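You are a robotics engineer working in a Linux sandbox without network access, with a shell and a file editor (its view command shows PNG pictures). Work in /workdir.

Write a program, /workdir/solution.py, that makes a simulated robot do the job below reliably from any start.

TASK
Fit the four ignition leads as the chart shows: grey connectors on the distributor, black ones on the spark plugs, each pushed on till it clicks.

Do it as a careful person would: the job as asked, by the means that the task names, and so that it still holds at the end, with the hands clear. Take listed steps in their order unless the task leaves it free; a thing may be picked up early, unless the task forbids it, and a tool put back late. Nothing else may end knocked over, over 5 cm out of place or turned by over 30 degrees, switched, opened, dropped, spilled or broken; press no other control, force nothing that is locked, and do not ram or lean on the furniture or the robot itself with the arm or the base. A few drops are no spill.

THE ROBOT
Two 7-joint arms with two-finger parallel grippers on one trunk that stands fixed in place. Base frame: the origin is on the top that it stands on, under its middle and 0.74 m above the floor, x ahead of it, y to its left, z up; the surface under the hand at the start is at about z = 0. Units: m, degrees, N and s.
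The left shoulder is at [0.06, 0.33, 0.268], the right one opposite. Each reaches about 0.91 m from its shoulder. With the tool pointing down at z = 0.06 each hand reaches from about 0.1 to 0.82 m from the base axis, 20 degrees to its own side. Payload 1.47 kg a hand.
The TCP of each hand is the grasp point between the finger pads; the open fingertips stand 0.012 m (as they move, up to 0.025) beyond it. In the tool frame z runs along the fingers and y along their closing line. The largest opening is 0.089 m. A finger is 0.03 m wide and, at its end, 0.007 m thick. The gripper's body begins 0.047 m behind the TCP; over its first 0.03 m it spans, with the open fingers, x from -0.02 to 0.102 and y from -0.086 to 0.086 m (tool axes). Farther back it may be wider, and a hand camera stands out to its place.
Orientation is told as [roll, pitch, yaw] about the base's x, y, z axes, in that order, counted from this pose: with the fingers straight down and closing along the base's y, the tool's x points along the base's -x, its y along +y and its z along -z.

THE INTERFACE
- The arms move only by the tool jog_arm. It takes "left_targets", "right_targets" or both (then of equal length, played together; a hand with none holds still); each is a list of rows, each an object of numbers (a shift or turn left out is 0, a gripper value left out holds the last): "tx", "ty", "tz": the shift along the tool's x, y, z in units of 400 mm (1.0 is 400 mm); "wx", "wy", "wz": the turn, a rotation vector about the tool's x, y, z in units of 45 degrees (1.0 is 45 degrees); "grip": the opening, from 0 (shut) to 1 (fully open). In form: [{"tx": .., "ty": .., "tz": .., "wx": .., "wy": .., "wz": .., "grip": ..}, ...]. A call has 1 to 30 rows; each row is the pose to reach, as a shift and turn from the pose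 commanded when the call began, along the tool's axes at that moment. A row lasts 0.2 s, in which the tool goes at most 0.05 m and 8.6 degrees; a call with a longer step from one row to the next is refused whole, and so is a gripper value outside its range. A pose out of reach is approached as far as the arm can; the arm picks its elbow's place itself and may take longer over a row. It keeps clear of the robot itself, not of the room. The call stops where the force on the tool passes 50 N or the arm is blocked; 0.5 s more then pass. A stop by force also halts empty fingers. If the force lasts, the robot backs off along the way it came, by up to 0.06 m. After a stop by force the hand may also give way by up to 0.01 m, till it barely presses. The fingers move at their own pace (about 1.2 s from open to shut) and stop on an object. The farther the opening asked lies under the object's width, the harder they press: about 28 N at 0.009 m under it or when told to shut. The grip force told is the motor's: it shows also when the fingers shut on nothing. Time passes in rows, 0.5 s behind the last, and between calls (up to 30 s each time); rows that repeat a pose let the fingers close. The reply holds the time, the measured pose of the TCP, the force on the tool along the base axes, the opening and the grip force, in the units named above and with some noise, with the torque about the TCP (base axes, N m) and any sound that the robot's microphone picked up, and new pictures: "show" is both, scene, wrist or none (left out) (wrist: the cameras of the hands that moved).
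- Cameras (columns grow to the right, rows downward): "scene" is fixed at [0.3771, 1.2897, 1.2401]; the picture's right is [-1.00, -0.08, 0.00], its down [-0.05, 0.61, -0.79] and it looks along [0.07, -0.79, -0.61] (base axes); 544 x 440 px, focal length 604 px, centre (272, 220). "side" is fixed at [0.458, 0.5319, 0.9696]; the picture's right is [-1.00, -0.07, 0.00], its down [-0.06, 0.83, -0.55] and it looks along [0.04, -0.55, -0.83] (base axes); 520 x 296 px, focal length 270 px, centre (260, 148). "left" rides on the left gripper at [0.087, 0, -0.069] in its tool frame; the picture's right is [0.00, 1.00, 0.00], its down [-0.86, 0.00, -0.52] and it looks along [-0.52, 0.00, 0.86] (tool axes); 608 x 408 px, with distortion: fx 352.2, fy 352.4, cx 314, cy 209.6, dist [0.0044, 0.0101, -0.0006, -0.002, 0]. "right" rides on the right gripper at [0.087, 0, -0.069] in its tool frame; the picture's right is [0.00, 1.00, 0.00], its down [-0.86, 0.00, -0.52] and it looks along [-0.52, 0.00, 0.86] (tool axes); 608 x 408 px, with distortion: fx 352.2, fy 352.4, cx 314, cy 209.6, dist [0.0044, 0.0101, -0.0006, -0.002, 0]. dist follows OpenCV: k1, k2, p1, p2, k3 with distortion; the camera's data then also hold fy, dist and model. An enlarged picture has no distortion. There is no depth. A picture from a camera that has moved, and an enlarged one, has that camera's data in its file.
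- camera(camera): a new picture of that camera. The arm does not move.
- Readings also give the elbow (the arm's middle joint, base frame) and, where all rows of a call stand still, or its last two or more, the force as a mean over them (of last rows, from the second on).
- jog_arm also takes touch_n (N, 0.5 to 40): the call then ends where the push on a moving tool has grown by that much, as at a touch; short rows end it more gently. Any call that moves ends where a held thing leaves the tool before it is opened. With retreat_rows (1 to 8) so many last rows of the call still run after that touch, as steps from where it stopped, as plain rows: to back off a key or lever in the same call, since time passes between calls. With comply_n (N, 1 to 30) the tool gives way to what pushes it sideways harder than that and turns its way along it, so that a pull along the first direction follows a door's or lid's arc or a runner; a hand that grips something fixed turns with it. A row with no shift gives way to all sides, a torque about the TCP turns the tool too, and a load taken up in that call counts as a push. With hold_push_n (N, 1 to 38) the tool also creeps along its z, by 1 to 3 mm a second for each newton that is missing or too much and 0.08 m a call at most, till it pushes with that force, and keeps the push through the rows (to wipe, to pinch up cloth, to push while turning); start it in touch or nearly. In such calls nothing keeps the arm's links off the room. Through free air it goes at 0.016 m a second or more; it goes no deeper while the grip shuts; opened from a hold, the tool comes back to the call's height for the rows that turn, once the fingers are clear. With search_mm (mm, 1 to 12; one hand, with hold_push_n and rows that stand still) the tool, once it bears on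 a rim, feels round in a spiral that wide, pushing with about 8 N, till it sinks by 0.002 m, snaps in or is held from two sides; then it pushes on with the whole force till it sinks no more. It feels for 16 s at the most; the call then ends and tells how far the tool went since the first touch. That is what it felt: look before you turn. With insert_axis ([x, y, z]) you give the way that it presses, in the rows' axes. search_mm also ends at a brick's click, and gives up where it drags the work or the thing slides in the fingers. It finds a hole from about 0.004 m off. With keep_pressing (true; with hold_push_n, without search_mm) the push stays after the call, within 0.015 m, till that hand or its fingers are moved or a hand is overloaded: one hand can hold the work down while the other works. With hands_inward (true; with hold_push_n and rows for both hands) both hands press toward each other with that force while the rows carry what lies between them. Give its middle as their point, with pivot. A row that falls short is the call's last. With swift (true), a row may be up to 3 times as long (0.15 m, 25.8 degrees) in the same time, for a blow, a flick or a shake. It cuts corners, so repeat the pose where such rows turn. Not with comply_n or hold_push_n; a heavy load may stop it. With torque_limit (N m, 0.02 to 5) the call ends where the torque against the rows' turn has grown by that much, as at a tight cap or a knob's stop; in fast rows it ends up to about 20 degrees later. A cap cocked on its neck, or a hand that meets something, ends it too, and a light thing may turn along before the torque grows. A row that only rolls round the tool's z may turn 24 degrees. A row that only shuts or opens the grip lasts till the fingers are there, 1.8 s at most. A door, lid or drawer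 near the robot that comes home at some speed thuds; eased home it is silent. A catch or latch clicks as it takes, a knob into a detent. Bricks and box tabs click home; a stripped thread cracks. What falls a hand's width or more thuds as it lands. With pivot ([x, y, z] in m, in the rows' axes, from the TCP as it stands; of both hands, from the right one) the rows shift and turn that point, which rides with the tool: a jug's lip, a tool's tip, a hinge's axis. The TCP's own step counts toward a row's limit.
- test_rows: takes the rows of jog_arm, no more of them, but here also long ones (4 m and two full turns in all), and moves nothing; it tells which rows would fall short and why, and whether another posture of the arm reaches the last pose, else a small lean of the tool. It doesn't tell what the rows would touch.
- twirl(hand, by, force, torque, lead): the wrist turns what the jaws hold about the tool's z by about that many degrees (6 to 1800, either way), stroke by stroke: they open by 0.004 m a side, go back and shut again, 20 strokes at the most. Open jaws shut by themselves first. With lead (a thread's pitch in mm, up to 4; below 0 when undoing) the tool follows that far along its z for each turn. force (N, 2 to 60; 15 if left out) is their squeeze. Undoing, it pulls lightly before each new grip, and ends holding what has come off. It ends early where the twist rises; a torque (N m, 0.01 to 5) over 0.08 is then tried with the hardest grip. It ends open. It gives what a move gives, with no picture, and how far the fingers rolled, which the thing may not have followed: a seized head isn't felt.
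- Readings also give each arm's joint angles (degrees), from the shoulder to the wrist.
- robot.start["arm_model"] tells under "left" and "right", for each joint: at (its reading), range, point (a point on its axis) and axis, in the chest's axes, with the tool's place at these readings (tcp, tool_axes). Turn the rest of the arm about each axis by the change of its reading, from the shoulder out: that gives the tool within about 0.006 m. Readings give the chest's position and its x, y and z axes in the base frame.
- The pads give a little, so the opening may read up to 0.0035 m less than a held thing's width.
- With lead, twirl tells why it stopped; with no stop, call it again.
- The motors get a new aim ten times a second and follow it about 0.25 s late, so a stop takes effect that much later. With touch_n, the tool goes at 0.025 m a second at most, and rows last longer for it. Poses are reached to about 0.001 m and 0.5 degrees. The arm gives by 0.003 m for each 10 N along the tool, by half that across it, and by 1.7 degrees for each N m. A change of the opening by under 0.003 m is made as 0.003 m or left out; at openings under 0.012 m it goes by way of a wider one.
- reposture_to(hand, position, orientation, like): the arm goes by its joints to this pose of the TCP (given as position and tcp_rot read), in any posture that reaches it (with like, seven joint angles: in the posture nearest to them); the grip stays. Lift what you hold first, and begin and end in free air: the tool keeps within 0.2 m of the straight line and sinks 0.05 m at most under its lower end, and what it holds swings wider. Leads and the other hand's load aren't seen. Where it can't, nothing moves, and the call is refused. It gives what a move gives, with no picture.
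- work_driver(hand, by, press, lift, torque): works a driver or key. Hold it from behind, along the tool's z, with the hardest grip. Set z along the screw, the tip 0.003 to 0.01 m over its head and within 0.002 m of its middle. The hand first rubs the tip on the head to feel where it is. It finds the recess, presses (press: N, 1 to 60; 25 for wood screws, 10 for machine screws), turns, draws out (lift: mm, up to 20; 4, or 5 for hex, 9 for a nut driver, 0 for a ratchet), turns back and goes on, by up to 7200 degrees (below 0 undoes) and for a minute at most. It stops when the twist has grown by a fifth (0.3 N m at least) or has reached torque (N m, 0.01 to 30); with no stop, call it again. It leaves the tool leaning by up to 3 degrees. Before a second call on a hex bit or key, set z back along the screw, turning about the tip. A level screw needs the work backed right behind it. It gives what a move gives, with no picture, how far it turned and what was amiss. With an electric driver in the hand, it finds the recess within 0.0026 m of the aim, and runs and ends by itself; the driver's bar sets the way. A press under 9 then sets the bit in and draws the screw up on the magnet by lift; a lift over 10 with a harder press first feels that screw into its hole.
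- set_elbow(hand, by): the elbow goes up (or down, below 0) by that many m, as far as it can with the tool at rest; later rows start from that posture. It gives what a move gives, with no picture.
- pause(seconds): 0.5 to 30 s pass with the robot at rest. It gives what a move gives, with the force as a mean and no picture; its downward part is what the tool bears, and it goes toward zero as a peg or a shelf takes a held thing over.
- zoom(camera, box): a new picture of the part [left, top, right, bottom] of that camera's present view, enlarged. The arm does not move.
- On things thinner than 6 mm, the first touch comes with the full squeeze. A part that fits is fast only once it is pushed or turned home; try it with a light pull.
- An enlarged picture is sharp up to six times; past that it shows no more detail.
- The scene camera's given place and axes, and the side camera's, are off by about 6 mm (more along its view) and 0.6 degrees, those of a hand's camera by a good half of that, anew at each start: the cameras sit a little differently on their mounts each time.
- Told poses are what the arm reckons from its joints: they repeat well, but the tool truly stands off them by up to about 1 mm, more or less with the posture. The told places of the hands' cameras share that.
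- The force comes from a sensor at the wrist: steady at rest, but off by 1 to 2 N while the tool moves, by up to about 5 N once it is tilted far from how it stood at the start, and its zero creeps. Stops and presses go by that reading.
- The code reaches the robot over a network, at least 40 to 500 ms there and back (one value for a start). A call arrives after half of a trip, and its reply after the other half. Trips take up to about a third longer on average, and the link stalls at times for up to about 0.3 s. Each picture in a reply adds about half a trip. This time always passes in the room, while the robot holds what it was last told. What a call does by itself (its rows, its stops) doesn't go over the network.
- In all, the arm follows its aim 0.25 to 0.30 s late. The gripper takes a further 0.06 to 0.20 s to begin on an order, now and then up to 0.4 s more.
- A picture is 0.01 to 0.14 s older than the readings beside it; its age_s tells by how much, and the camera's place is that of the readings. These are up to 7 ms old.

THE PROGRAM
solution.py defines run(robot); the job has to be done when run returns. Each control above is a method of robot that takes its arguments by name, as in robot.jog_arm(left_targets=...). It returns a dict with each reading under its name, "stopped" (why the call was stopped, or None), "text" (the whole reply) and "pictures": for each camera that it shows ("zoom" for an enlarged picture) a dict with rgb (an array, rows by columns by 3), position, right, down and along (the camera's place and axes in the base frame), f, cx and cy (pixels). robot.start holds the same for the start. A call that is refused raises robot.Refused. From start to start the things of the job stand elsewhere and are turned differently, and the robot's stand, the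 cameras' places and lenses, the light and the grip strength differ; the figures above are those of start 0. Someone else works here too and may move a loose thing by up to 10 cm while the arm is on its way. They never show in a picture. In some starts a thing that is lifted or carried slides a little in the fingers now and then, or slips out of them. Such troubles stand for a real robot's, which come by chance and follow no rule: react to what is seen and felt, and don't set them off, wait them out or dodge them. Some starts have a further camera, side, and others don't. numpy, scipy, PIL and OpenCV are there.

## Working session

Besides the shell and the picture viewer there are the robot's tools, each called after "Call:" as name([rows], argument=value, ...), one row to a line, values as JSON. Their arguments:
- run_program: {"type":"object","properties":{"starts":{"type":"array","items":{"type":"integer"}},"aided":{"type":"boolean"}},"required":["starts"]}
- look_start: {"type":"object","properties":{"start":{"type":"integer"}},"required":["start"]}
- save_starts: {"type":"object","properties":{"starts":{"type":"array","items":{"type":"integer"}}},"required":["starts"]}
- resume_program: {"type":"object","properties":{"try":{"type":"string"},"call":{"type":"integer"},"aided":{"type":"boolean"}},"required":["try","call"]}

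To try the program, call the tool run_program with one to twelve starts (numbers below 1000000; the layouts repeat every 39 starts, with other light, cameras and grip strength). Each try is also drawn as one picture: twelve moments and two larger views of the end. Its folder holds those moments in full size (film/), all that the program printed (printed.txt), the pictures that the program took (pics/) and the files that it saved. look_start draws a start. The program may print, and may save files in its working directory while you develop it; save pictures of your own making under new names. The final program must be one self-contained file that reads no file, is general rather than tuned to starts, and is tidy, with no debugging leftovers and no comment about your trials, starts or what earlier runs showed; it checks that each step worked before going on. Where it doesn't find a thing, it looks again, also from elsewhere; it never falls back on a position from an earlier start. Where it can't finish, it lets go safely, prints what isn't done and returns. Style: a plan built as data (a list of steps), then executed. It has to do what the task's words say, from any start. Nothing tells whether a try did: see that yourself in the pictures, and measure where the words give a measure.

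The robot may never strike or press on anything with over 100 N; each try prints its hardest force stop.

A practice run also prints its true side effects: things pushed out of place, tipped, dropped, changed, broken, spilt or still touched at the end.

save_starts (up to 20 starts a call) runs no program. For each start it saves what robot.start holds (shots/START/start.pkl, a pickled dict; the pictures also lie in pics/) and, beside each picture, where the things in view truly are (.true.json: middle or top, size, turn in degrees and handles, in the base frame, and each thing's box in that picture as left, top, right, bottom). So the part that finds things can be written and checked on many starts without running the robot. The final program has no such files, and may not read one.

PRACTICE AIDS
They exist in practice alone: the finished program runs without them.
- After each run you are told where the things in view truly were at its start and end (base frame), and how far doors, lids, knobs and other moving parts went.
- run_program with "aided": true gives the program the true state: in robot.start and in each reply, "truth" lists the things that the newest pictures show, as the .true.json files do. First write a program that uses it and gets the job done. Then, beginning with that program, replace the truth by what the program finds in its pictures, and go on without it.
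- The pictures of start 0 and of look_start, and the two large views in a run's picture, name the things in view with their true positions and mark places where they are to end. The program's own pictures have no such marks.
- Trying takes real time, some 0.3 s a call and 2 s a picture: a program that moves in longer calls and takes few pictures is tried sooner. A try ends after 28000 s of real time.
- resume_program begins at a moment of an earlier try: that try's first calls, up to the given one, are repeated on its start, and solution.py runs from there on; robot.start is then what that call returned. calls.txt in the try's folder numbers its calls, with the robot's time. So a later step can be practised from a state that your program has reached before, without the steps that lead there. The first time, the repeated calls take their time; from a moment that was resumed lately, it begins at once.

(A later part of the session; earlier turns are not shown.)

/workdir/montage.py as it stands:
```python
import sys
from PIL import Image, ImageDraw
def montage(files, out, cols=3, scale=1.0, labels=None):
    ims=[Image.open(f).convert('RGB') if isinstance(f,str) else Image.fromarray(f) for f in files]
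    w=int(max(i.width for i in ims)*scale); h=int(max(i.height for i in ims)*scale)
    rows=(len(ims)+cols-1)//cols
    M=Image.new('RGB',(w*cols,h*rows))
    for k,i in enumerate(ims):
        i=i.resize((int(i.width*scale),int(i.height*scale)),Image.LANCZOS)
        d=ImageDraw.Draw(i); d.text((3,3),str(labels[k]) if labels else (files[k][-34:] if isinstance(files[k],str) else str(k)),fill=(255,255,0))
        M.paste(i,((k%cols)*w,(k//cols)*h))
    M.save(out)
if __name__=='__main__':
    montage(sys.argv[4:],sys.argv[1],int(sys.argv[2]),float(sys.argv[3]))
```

View /workdir/v/a.png

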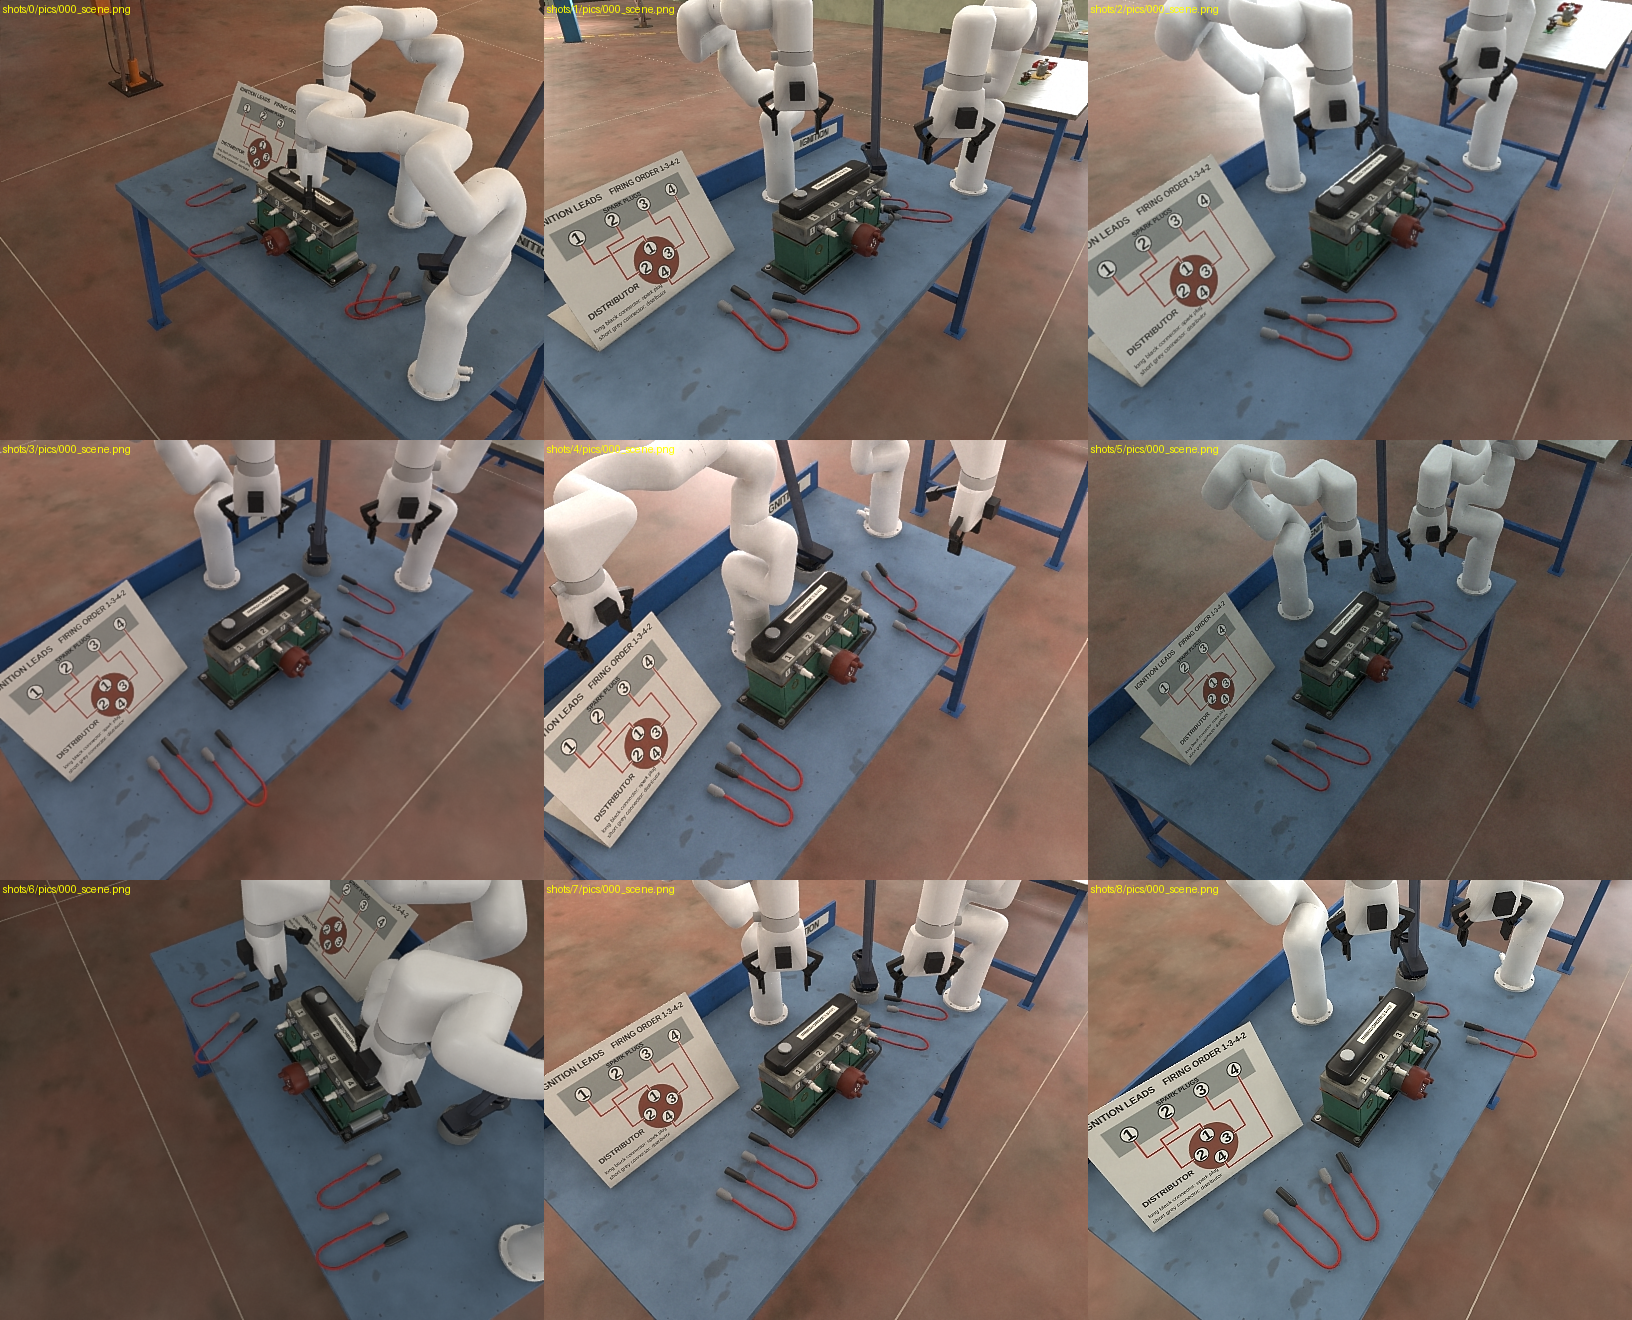

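```bash
cd /workdir; python3 montage.py v/a.png 4 0.9 shots/{9,10,11,12,13,14,15,16,17,18,19,20,21,22,23,24}/pics/000_scene.png; python3 montage.py v/b.png 4 0.9 shots/{25,26,27,28,29,30,31,32,33,34,35,36,37,38,39}/pics/000_scene.png; cat shots/*/pics/*.true.json | grep -o '"name": "[^"]*"' | sort | uniq -c; python3 -c "
import json
print([t for t in json.load(open('shots/2/pics/000_scene.true.json'))['things'] if 'chart' in t['name']])"; python3 -c "import cv2,scipy,numpy;print(cv2.__version__,scipy.__version__,numpy.__version__)"; python3 -c "import mujoco"; python3 -c "import matplotlib"
```

```text
    632 "name": "long black connector"
    640 "name": "red ignition lead"
    600 "name": "short grey connector"
     64 "name": "wiring chart"
[{'name': 'wiring chart', 'centre': [0.498, -0.59, 0.133], 'size': [0.42, 0.193, 0.265], 'yaw': 139.0, 'tilt': 0, 'foot_top_z': [0.0, 0.265], 'box': [0, 154, 187, 388]}]
4.12.0 1.16.1 2.3.5Traceback (most recent call last):
  File "<string>", line 1, in <module>
    import matplotlib
ModuleNotFoundError: No module named 'matplotlib'
```

View /workdir/v/a.png

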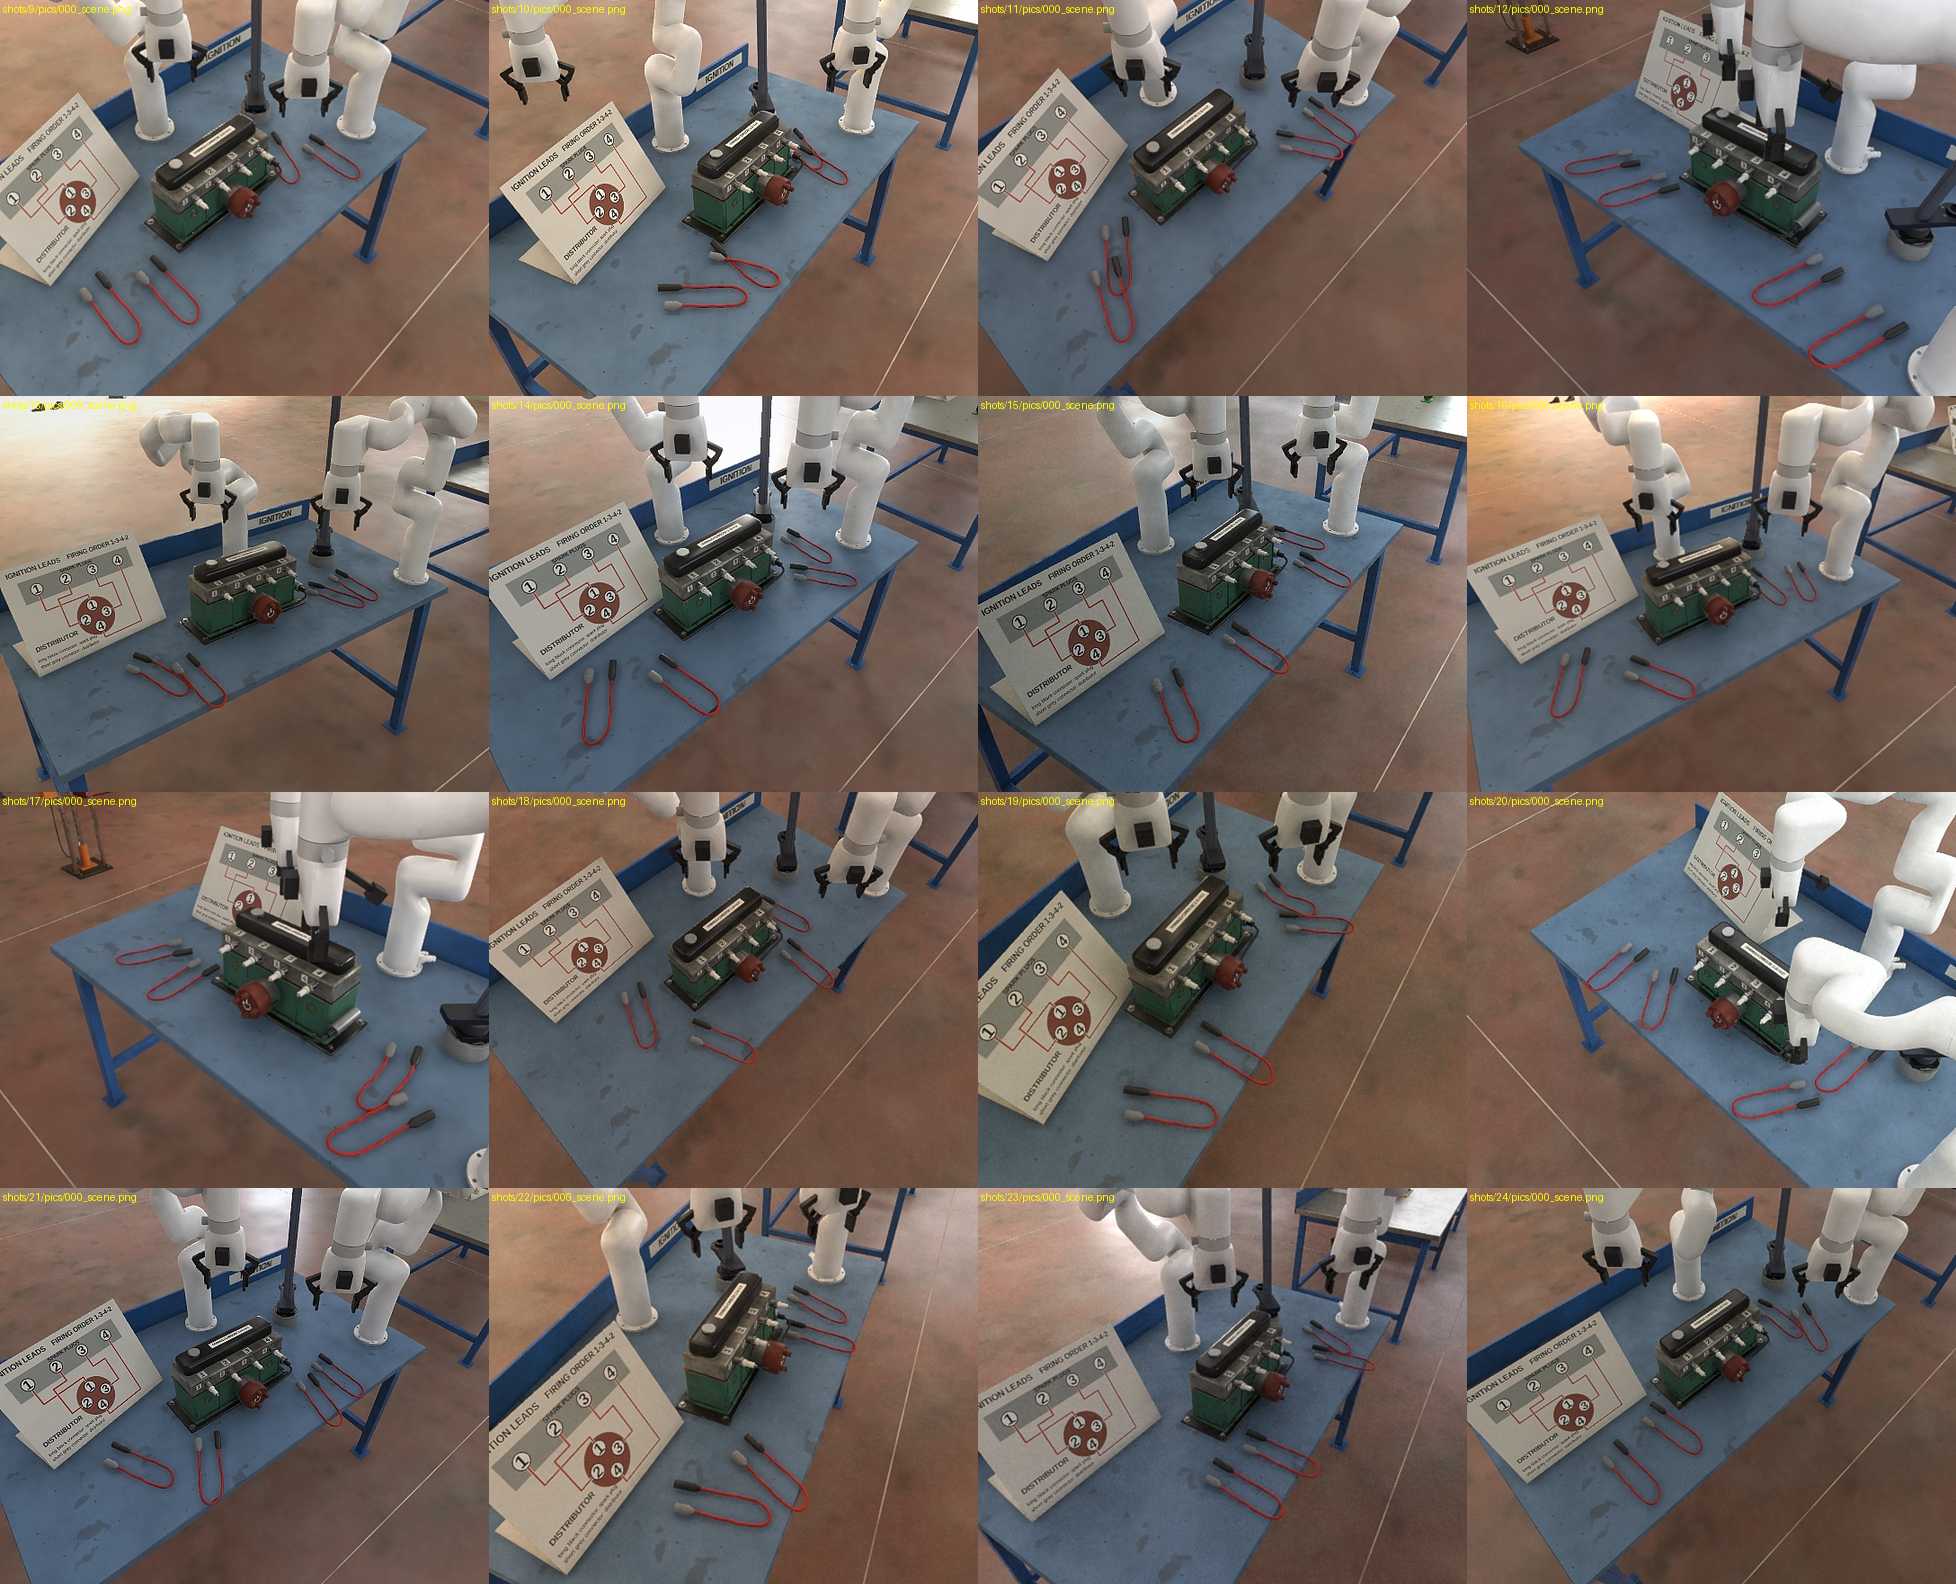

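View /workdir/v/b.png

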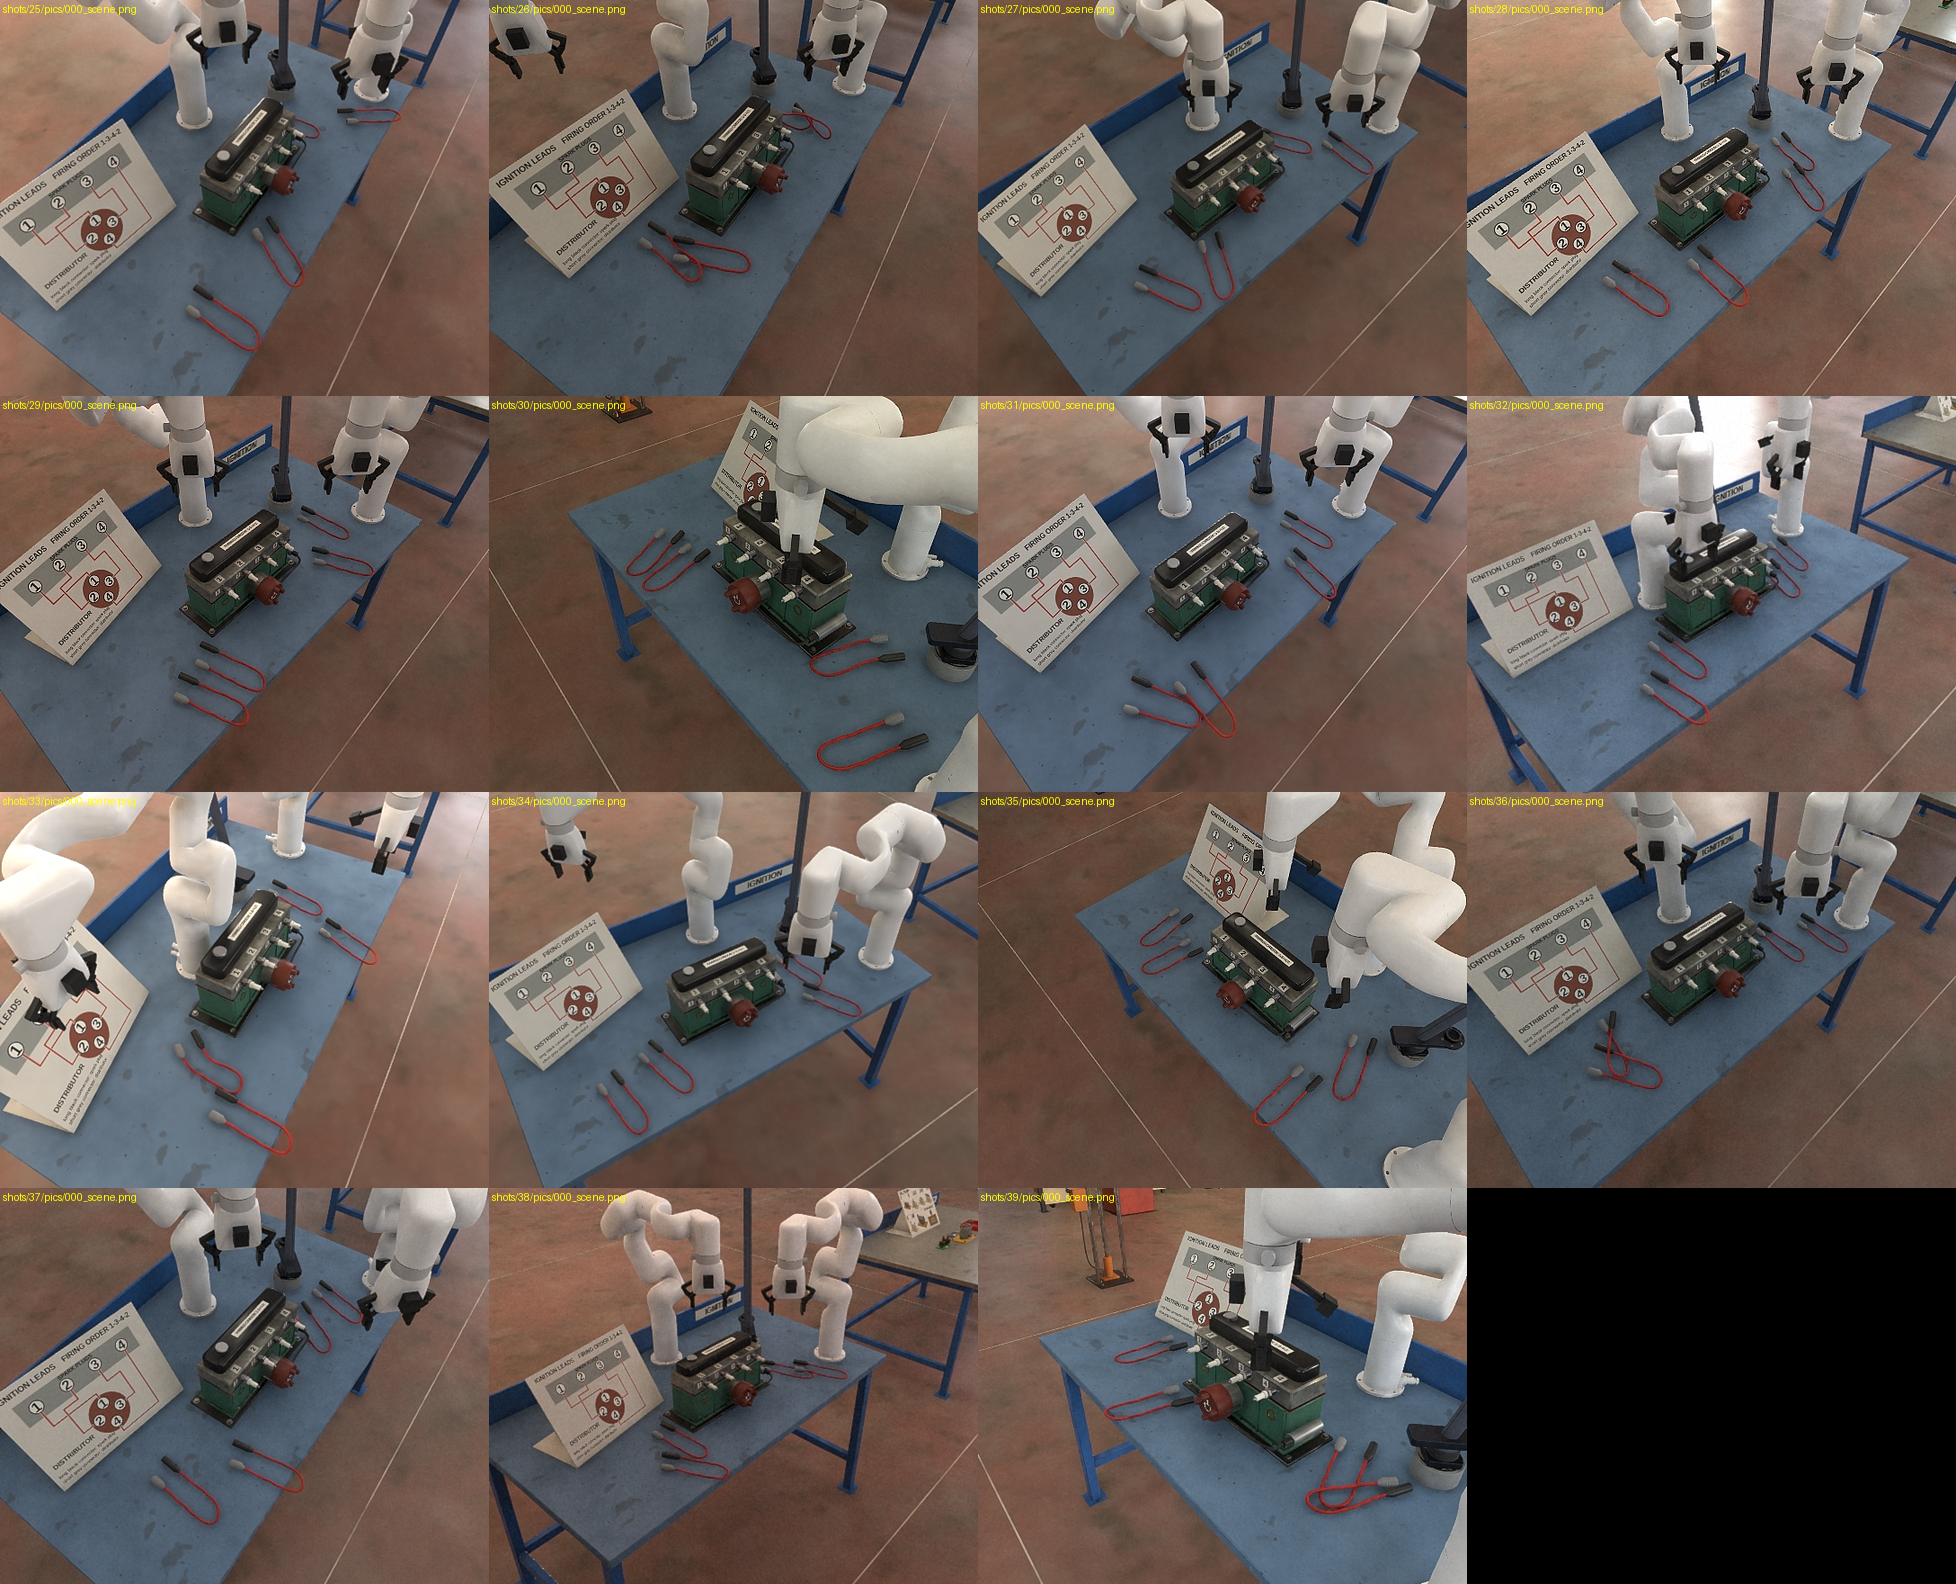

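```bash
cd /workdir; cat > solution.py <<'EOF'
def run(robot):
    for box in ([0,150,200,350],[215,155,375,315],[295,210,355,270],[255,195,335,250],[165,275,325,360],[170,278,230,323]):
        r=robot.zoom(camera='scene',box=box)
        print(r['text'][-400:]); p=r['pictures']['zoom']; print({k:(v if k!='rgb' else v.shape) for k,v in p.items()})
    r=robot.zoom(camera='left',box=[200,100,400,300])
    p=r['pictures']['zoom']; print({k:(v if k!='rgb' else v.shape) for k,v in p.items()})
    print([m for m in dir(robot) if not m.startswith('_')])
EOF
```

```text
(no output)
```

Call:
run_program(starts=[1], aided=true)

```text
start 1: the program ran to its end; ended at 2 s after 7 calls; force stops 0; side effects: none; picture: runs/004_start1/film.png
truly, at the start (base frame, m): red ignition lead middle [0.649, -0.391, 0.005]; short grey connector middle [0.59, -0.474, 0.01], turned 135.0 degrees; long black connector middle [0.544, -0.441, 0.009], turned 135.0 degrees; red ignition lead middle [0.64, -0.248, 0.005]; short grey connector middle [0.625, -0.351, 0.01], turned 156.0 degrees; long black connector middle [0.569, -0.338, 0.009], turned 156.0 degrees; red ignition lead middle [0.235, 0.121, 0.005]; short grey connector middle [0.242, 0.017, 0.01], turned 168.0 degrees; long black connector middle [0.186, 0.018, 0.009], turned 168.0 degrees; red ignition lead middle [0.141, 0.01, 0.005]
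truly, at the end (base frame, m): red ignition lead middle [0.649, -0.391, 0.005]; short grey connector middle [0.59, -0.474, 0.01], turned 135.0 degrees; long black connector middle [0.544, -0.441, 0.009], turned 135.0 degrees; red ignition lead middle [0.64, -0.248, 0.005]; short grey connector middle [0.625, -0.351, 0.01], turned 156.0 degrees; long black connector middle [0.569, -0.338, 0.009], turned 156.0 degrees; red ignition lead middle [0.235, 0.121, 0.005]; short grey connector middle [0.242, 0.017, 0.01], turned 168.0 degrees; long black connector middle [0.186, 0.018, 0.009], turned 168.0 degrees; red ignition lead middle [0.141, 0.01, 0.005]
2.20 times; it has an f, cx and cy of its own
{'position': array([ 1.3318, -0.3477,  0.7202]), 'right': array([0.1144, 0.9934, 0.    ]), 'down': array([ 0.5366, -0.0618, -0.8416]), 'along': array([-0.8361,  0.0963, -0.5401]), 'f': 934.4, 'cx': 598.4, 'cy': 154.0, 'age_s': 0.047, 'rgb': (440, 544, 3)}
2.75 times; it has an f, cx and cy of its own
{'position': array([ 1.3318, -0.3477,  0.7202]), 'right': array([0.1144, 0.9934, 0.    ]), 'down': array([ 0.5366, -0.0618, -0.8416]), 'along': array([-0.8361,  0.0963, -0.5401]), 'f': 1168.0, 'cx': 208.8, 'cy': 178.8, 'age_s': 0.035, 'rgb': (440, 544, 3)}
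7.33 times; it has an f, cx and cy of its own
{'position': array([ 1.3318, -0.3477,  0.7202]), 'right': array([0.1144, 0.9934, 0.    ]), 'down': array([ 0.5366, -0.0618, -0.8416]), 'along': array([-0.8361,  0.0963, -0.5401]), 'f': 3114.6, 'cx': -116.7, 'cy': 73.3, 'age_s': 0.032, 'rgb': (440, 544, 3)}
6.80 times; it has an f, cx and cy of its own
{'position': array([ 1.3318, -0.3477,  0.7202]), 'right': array([0.1144, 0.9934, 0.    ]), 'down': array([ 0.5366, -0.0618, -0.8416]), 'along': array([-0.8361,  0.0963, -0.5401]), 'f': 2888.1, 'cx': 115.6, 'cy': 203.0, 'age_s': 0.053, 'rgb': (440, 544, 3)}
3.40 times; it has an f, cx and cy of its own
{'position': array([ 1.3318, -0.3477,  0.7202]), 'right': array([0.1144, 0.9934, 0.    ]), 'down': array([ 0.5366, -0.0618, -0.8416]), 'along': array([-0.8361,  0.0963, -0.5401]), 'f': 1444.0, 'cx': 363.8, 'cy': -111.5, 'age_s': 0.05, 'rgb': (440, 544, 3)}
9.07 times; it has an f, cx and cy of its own
{'position': array([ 1.3318, -0.3477,  0.7202]), 'right': array([0.1144, 0.9934, 0.    ]), 'down': array([ 0.5366, -0.0618, -0.8416]), 'along': array([-0.8361,  0.0963, -0.5401]), 'f': 3850.8, 'cx': 924.8, 'cy': -509.9, 'age_s': 0.045, 'rgb': (440, 544, 3)}
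{'position': array([0.423 , 0.0289, 0.4039]), 'right': array([ 1.3e-03,  1.0e+00, -6.0e-04]), 'down': array([ 8.559e-01, -8.000e-04,  5.171e-01]), 'along': array([ 0.5171, -0.0012, -0.8559]), 'f': 721.9, 'cx': 332.1, 'cy': 224.2, 'age_s': 0.043, 'rgb': (410, 608, 3)}
['Refused', 'start']
```

```bash
cd /workdir; ls runs/004_start1 runs/004_start1/pics; python3 montage.py v/a.png 3 1 $(ls runs/004_start1/pics/*zoom*.png | head -6); cat runs/004_start1/calls.txt
```

```text
runs/004_start1:
calls.txt
film
film.png
pics
printed.txt
solution.py

runs/004_start1/pics:
000_left.json
000_left.png
000_right.json
000_right.png
000_scene.json
000_scene.png
000_side.json
000_side.png
001_zoom.json
001_zoom.png
002_zoom.json
002_zoom.png
003_zoom.json
003_zoom.png
004_zoom.json
004_zoom.png
005_zoom.json
005_zoom.png
006_zoom.json
006_zoom.png
007_zoom.json
007_zoom.png
1 0.1 s zoom
2 0.3 s zoom
3 0.6 s zoom
4 0.8 s zoom
5 1.0 s zoom
6 1.3 s zoom
7 1.5 s zoom
```

View /workdir/v/a.png

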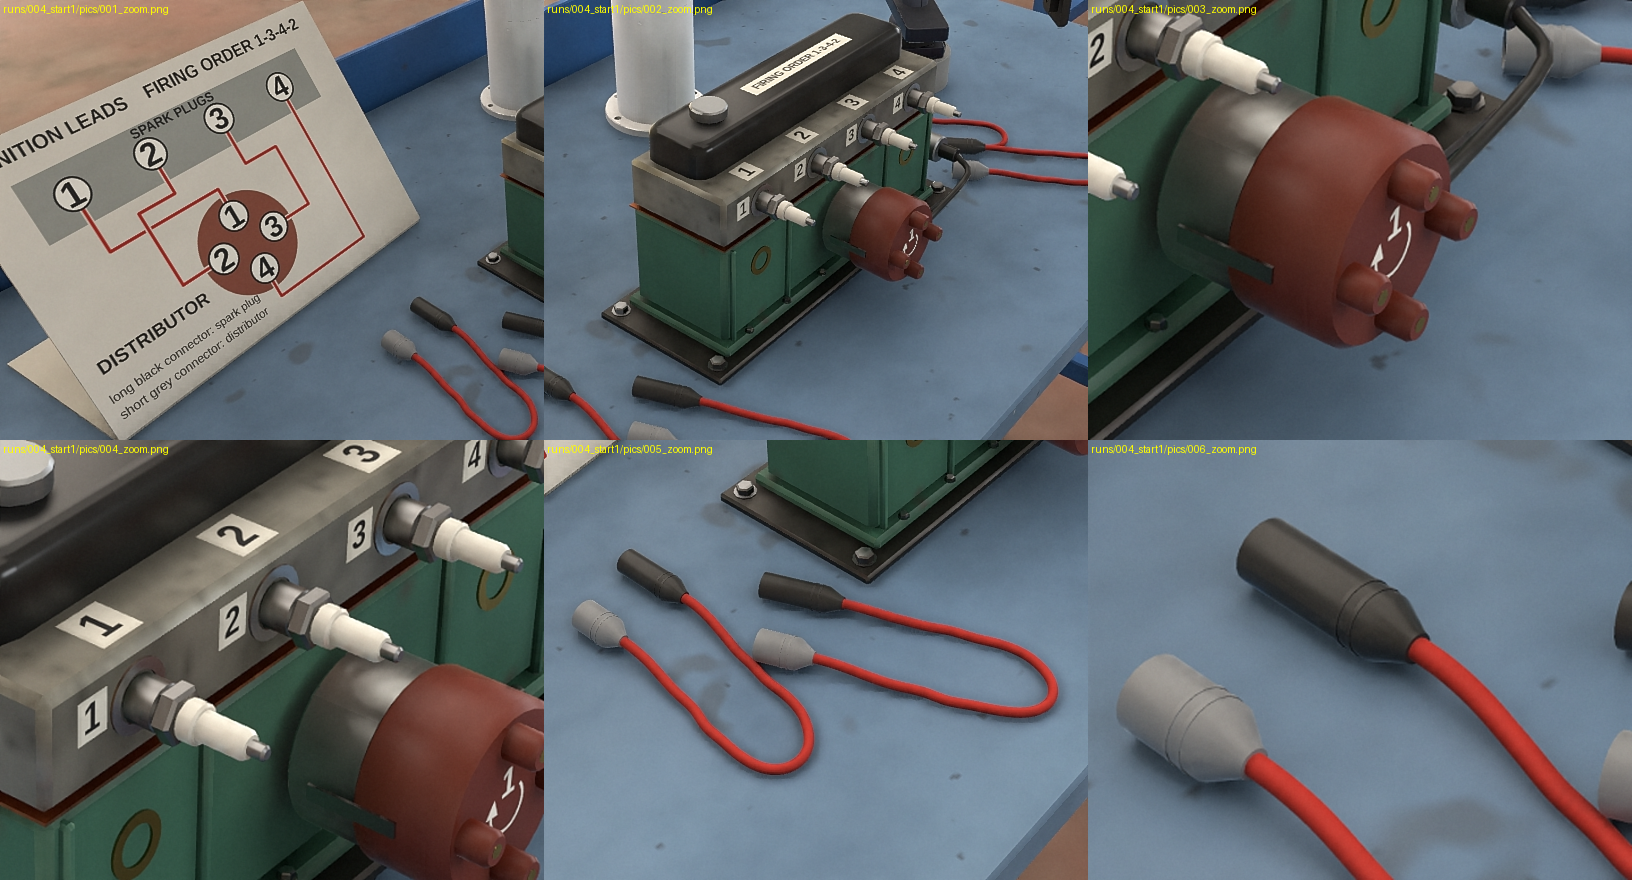

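```bash
cd /workdir; cat > devlib.py <<'EOF'
import json, numpy as np, cv2
from PIL import Image
def load(path):
    path=path.replace('.png','').replace('.json','')
    c=json.load(open(path+'.json'))
    for k in ('position','right','down','along','dist'):
        if k in c: c[k]=np.array(c[k],float)
    c['rgb']=np.array(Image.open(path+'.png').convert('RGB'))
    return c
def ray(c,uv):
    uv=np.array(uv,float).reshape(-1,1,2)
    K=np.array([[c['f'],0,c['cx']],[0,c.get('fy',c['f']),c['cy']],[0,0,1]])
    n=cv2.undistortPoints(uv,K,c.get('dist',np.zeros(5))).reshape(-1,2)
    d=n[:,:1]*c['right']+n[:,1:]*c['down']+c['along']
    return d/np.linalg.norm(d,axis=1,keepdims=True)
def onz(c,uv,z):
    d=ray(c,uv); return c['position']+d*((z-c['position'][2])/d[:,2])[:,None]
def proj(c,P):
    P=np.array(P,float).reshape(-1,3)-c['position']
    Q=np.stack([P@c['right'],P@c['down'],P@c['along']],1)
    K=np.array([[c['f'],0,c['cx']],[0,c.get('fy',c['f']),c['cy']],[0,0,1]])
    return cv2.projectPoints(Q,np.zeros(3),np.zeros(3),K,c.get('dist',np.zeros(5)))[0].reshape(-1,2)
def tri(obs):
    A=np.zeros((3,3));b=np.zeros(3)
    for c,uv in obs:
        d=ray(c,uv)[0];M=np.eye(3)-np.outer(d,d);A+=M;b+=M@c['position']
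    p=np.linalg.solve(A,b)
    return p,[float(np.linalg.norm(np.cross(p-c['position'],ray(c,uv)[0]))) for c,uv in obs]
EOF
python3 - <<'EOF'
from devlib import *
np.set_printoptions(precision=4,suppress=True)
c=load('runs/004_start1/pics/002_zoom')
P=onz(c,[[601-544,314],[719-544,380],[975-544,190]],0.008);print(P)
u=P[2]-P[1];print(np.linalg.norm(u),np.degrees(np.arctan2(u[1],u[0])),np.linalg.norm(P[1]-P[0]),np.degrees(np.arctan2(*(P[1]-P[0])[1::-1])))
for z in (0.12,0.13,0.14,0.15):
    print(z,onz(c,[[812-544,222],[865-544,182],[915-544,146],[958-544,112]],z))
EOF
python3 montage.py v/a.png 2 1 shots/1/pics/000_{left,right,side}.png
```

```text
[[ 0.4505 -0.3923  0.008 ]
 [ 0.5552 -0.2885  0.008 ]
 [ 0.2805  0.0222  0.008 ]]
0.4147865046366997 131.48679475115776 0.1474441982798967 44.75007835541075
0.12 [[ 0.4802 -0.196   0.12  ]
 [ 0.4204 -0.1357  0.12  ]
 [ 0.3611 -0.0735  0.12  ]
 [ 0.2988 -0.013   0.12  ]]
0.13 [[ 0.4944 -0.1985  0.13  ]
 [ 0.4356 -0.1393  0.13  ]
 [ 0.3773 -0.078   0.13  ]
 [ 0.316  -0.0186  0.13  ]]
0.14 [[ 0.5086 -0.2011  0.14  ]
 [ 0.4508 -0.1428  0.14  ]
 [ 0.3934 -0.0826  0.14  ]
 [ 0.3333 -0.0241  0.14  ]]
0.15 [[ 0.5228 -0.2036  0.15  ]
 [ 0.466  -0.1463  0.15  ]
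 [ 0.4096 -0.0872  0.15  ]
 [ 0.3505 -0.0297  0.15  ]]
```

View /workdir/v/a.png

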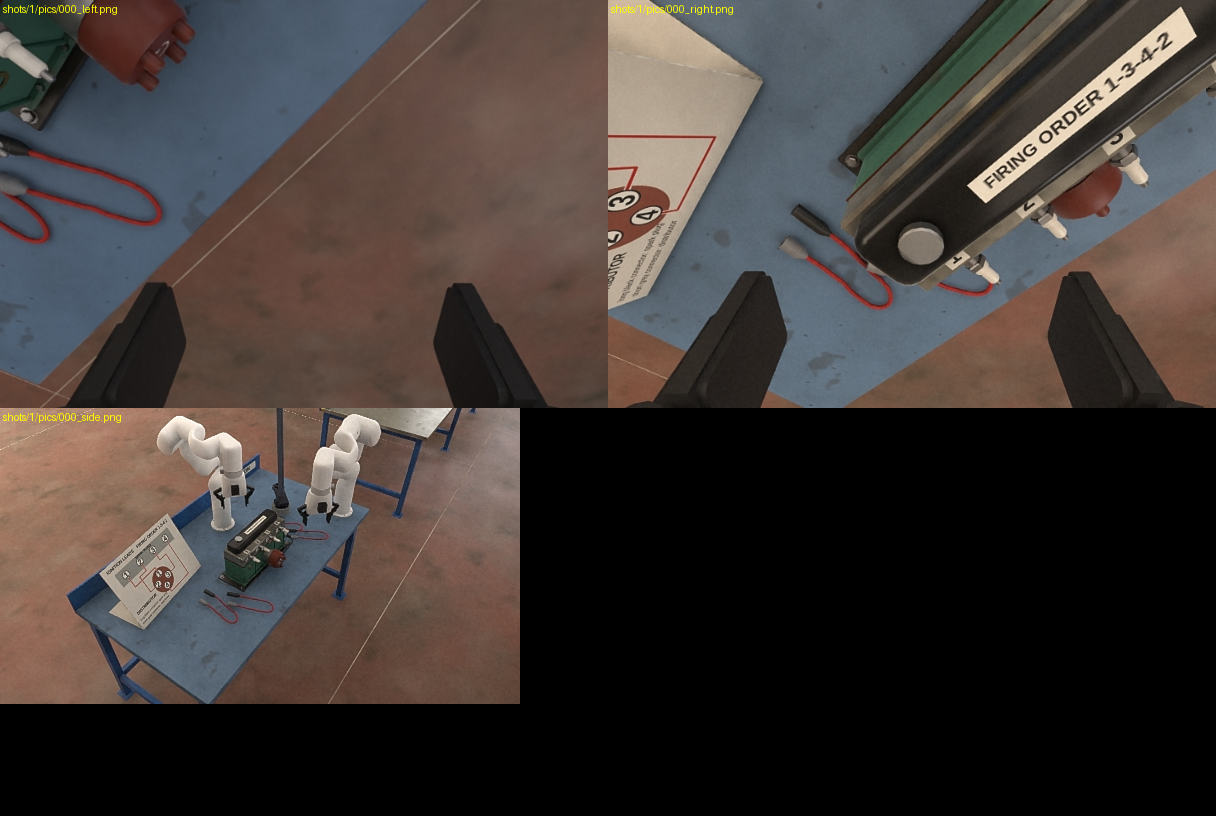

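```bash
cd /workdir; cat > xlib.py <<'EOF'
import numpy as np, time
from scipy.spatial.transform import Rotation as Rot
np.set_printoptions(precision=4,suppress=True,linewidth=160)
R0=np.diag([-1.,1,-1])
def rpy(v): return Rot.from_euler('xyz',v,degrees=True).as_matrix()@R0
def toolR(head,tilt=0,roll=0):
    # tool x along heading (deg); tilt>0 : fingers lean toward -x_tool (hand body moves outward)
    return Rot.from_euler('z',head+180,degrees=True).as_matrix()@R0@Rot.from_euler('y',-tilt,degrees=True).as_matrix()@Rot.from_euler('x',roll,degrees=True).as_matrix()
def hd(a): return np.array([np.cos(np.radians(a)),np.sin(np.radians(a)),0])
Z=np.array([0,0,1.])
class X:
    def __init__(s,robot):
        s.r=robot; s.last=robot.start
    def pose(s,h): return np.array(s.last[h+'_position']),rpy(s.last[h+'_tcp_rot'])
    def rows(s,h,poses,grip=None):
        p0,Ra=s.pose(h); out=[]
        for p,R in poses:
            t=Ra.T@(p-p0)/0.4; w=Rot.from_matrix(Ra.T@R).as_rotvec(degrees=True)/45
            d=dict(zip(('tx','ty','tz','wx','wy','wz'),map(float,[*t,*w])))
            if grip is not None: d['grip']=float(grip)
            out.append(d)
        return out
    def go(s,h,p=None,R=None,grip=None,step=0.04,turn=8,spin=None,hold=1,quiet=False,**kw):
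        p0,Ra=s.pose(h)
        p=p0 if p is None else np.array(p,float); R=Ra if R is None else R
        rv=Rot.from_matrix(R@Ra.T).as_rotvec(degrees=True)
        if spin is not None and rv[2]*spin<0 and np.linalg.norm(rv)>30: rv=rv*(1-360/np.linalg.norm(rv))
        n=max(1,int(np.ceil(max(np.linalg.norm(p-p0)/step,np.linalg.norm(rv)/turn))))
        poses=[(p0+(p-p0)*k/n,Rot.from_rotvec(rv*k/n,degrees=True).as_matrix()@Ra) for k in range(1,n+1)]+[(p,R)]*hold
        while poses:
            m=20 if np.linalg.norm(rv)>160 else 30
            part,poses=poses[:m],poses[m:]
            k=dict(kw)
            if poses: k.pop('show',None)
            s.last=s.r.jog_arm(**{h+'_targets':s.rows(h,part,grip)},**k)
            if s.last['stopped']: break
        if not quiet: s.say(h)
        return s.last
    def say(s,h):
        l=s.last
        print(f"t={l['clock']:.1f} {h} p={l[h+'_position']} r={l[h+'_tcp_rot']} F={l[h+'_wrist_force']} T={l[h+'_wrist_torque']} w={l[h+'_gripper_width']} g={l[h+'_grip_force']} q={l[h+'_joint angles']} stop={l['stopped']}")
        extra=[x for x in l['text'].split('\n') if not x.startswith(('clock','left_','right_','chest','pictures'))]
        if extra: print('    ',extra)
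    def grip(s,h,width,**kw):
        s.last=s.r.jog_arm(**{h+'_targets':[{'grip':float(width/0.089)}]},**kw); s.say(h); return s.last
    def zoomat(s,cam,P,half,pic=None):
        c=pic or s.r.start['pictures'][cam]
        d=np.array(P)-c['position']; z=d@c['along']
        u=c['cx']+c['f']*(d@c['right'])/z; v=c['cy']+c['f']*(d@c['down'])/z; r=half*c['f']/z
        H,W=c['rgb'].shape[:2]
        box=[max(0,u-r*W/H),max(0,v-r),min(W,u+r*W/H),min(H,v+r)]
        return s.r.zoom(camera=cam,box=[int(round(b)) for b in box])
EOF
cat > mk.sh <<'EOF'
#!/bin/bash
cat xlib.py $1 > solution.py
EOF
chmod +x mk.sh
cat > e1.py <<'EOF'
def run(robot):
    x=X(robot); h='left'
    n=hd(43.5); u=hd(133.5); C=np.array([0.43,-0.115,0.0])
    x.go('right',[0.3,-0.5,0.4])
    x.go(h,C+0.10*n+0.33*Z,toolR(43.5),spin=1,show='wrist')
    x.go(h,C+0.12*n+0.22*Z,toolR(43.5),show='wrist')
    x.go(h,C+0.12*n+0.22*Z+0.1*u,toolR(43.5+25),show='wrist')
    x.go(h,C+0.12*n+0.22*Z-0.1*u,toolR(43.5-25),show='wrist')
    x.go(h,C+0.14*n+0.11*Z,toolR(43.5,30),show='wrist')
    x.go(h,C+0.14*n+0.08*Z,toolR(43.5,55),show='wrist')
    robot.zoom(camera=h,box=[160,110,460,310])
    x.go(h,C+0.14*n+0.08*Z,toolR(43.5,20),show='wrist')
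    x.go(h,C+0.10*n+0.14*Z+0.02*u,toolR(43.5+80,0),show='wrist')
    x.go(h,C+0.10*n+0.24*Z+0.02*u,toolR(43.5+80,0),show='wrist')
    x.go(h,C+0.0*n+0.28*Z,toolR(43.5,-25),show='wrist')
    x.go(h,C+0.10*n+0.2*Z,toolR(43.5,0),grip=0.2,hold=6,show='wrist')
    x.zoomat('scene',C+0.10*n+0.25*Z,0.12)
    x.zoomat('side',C+0.10*n+0.25*Z,0.12)
    x.go(h,C+0.10*n+0.2*Z,toolR(43.5+45,0),show='none')
    x.zoomat('scene',C+0.10*n+0.25*Z,0.12)
EOF
./mk.sh e1.py
```

```text
(no output)
```

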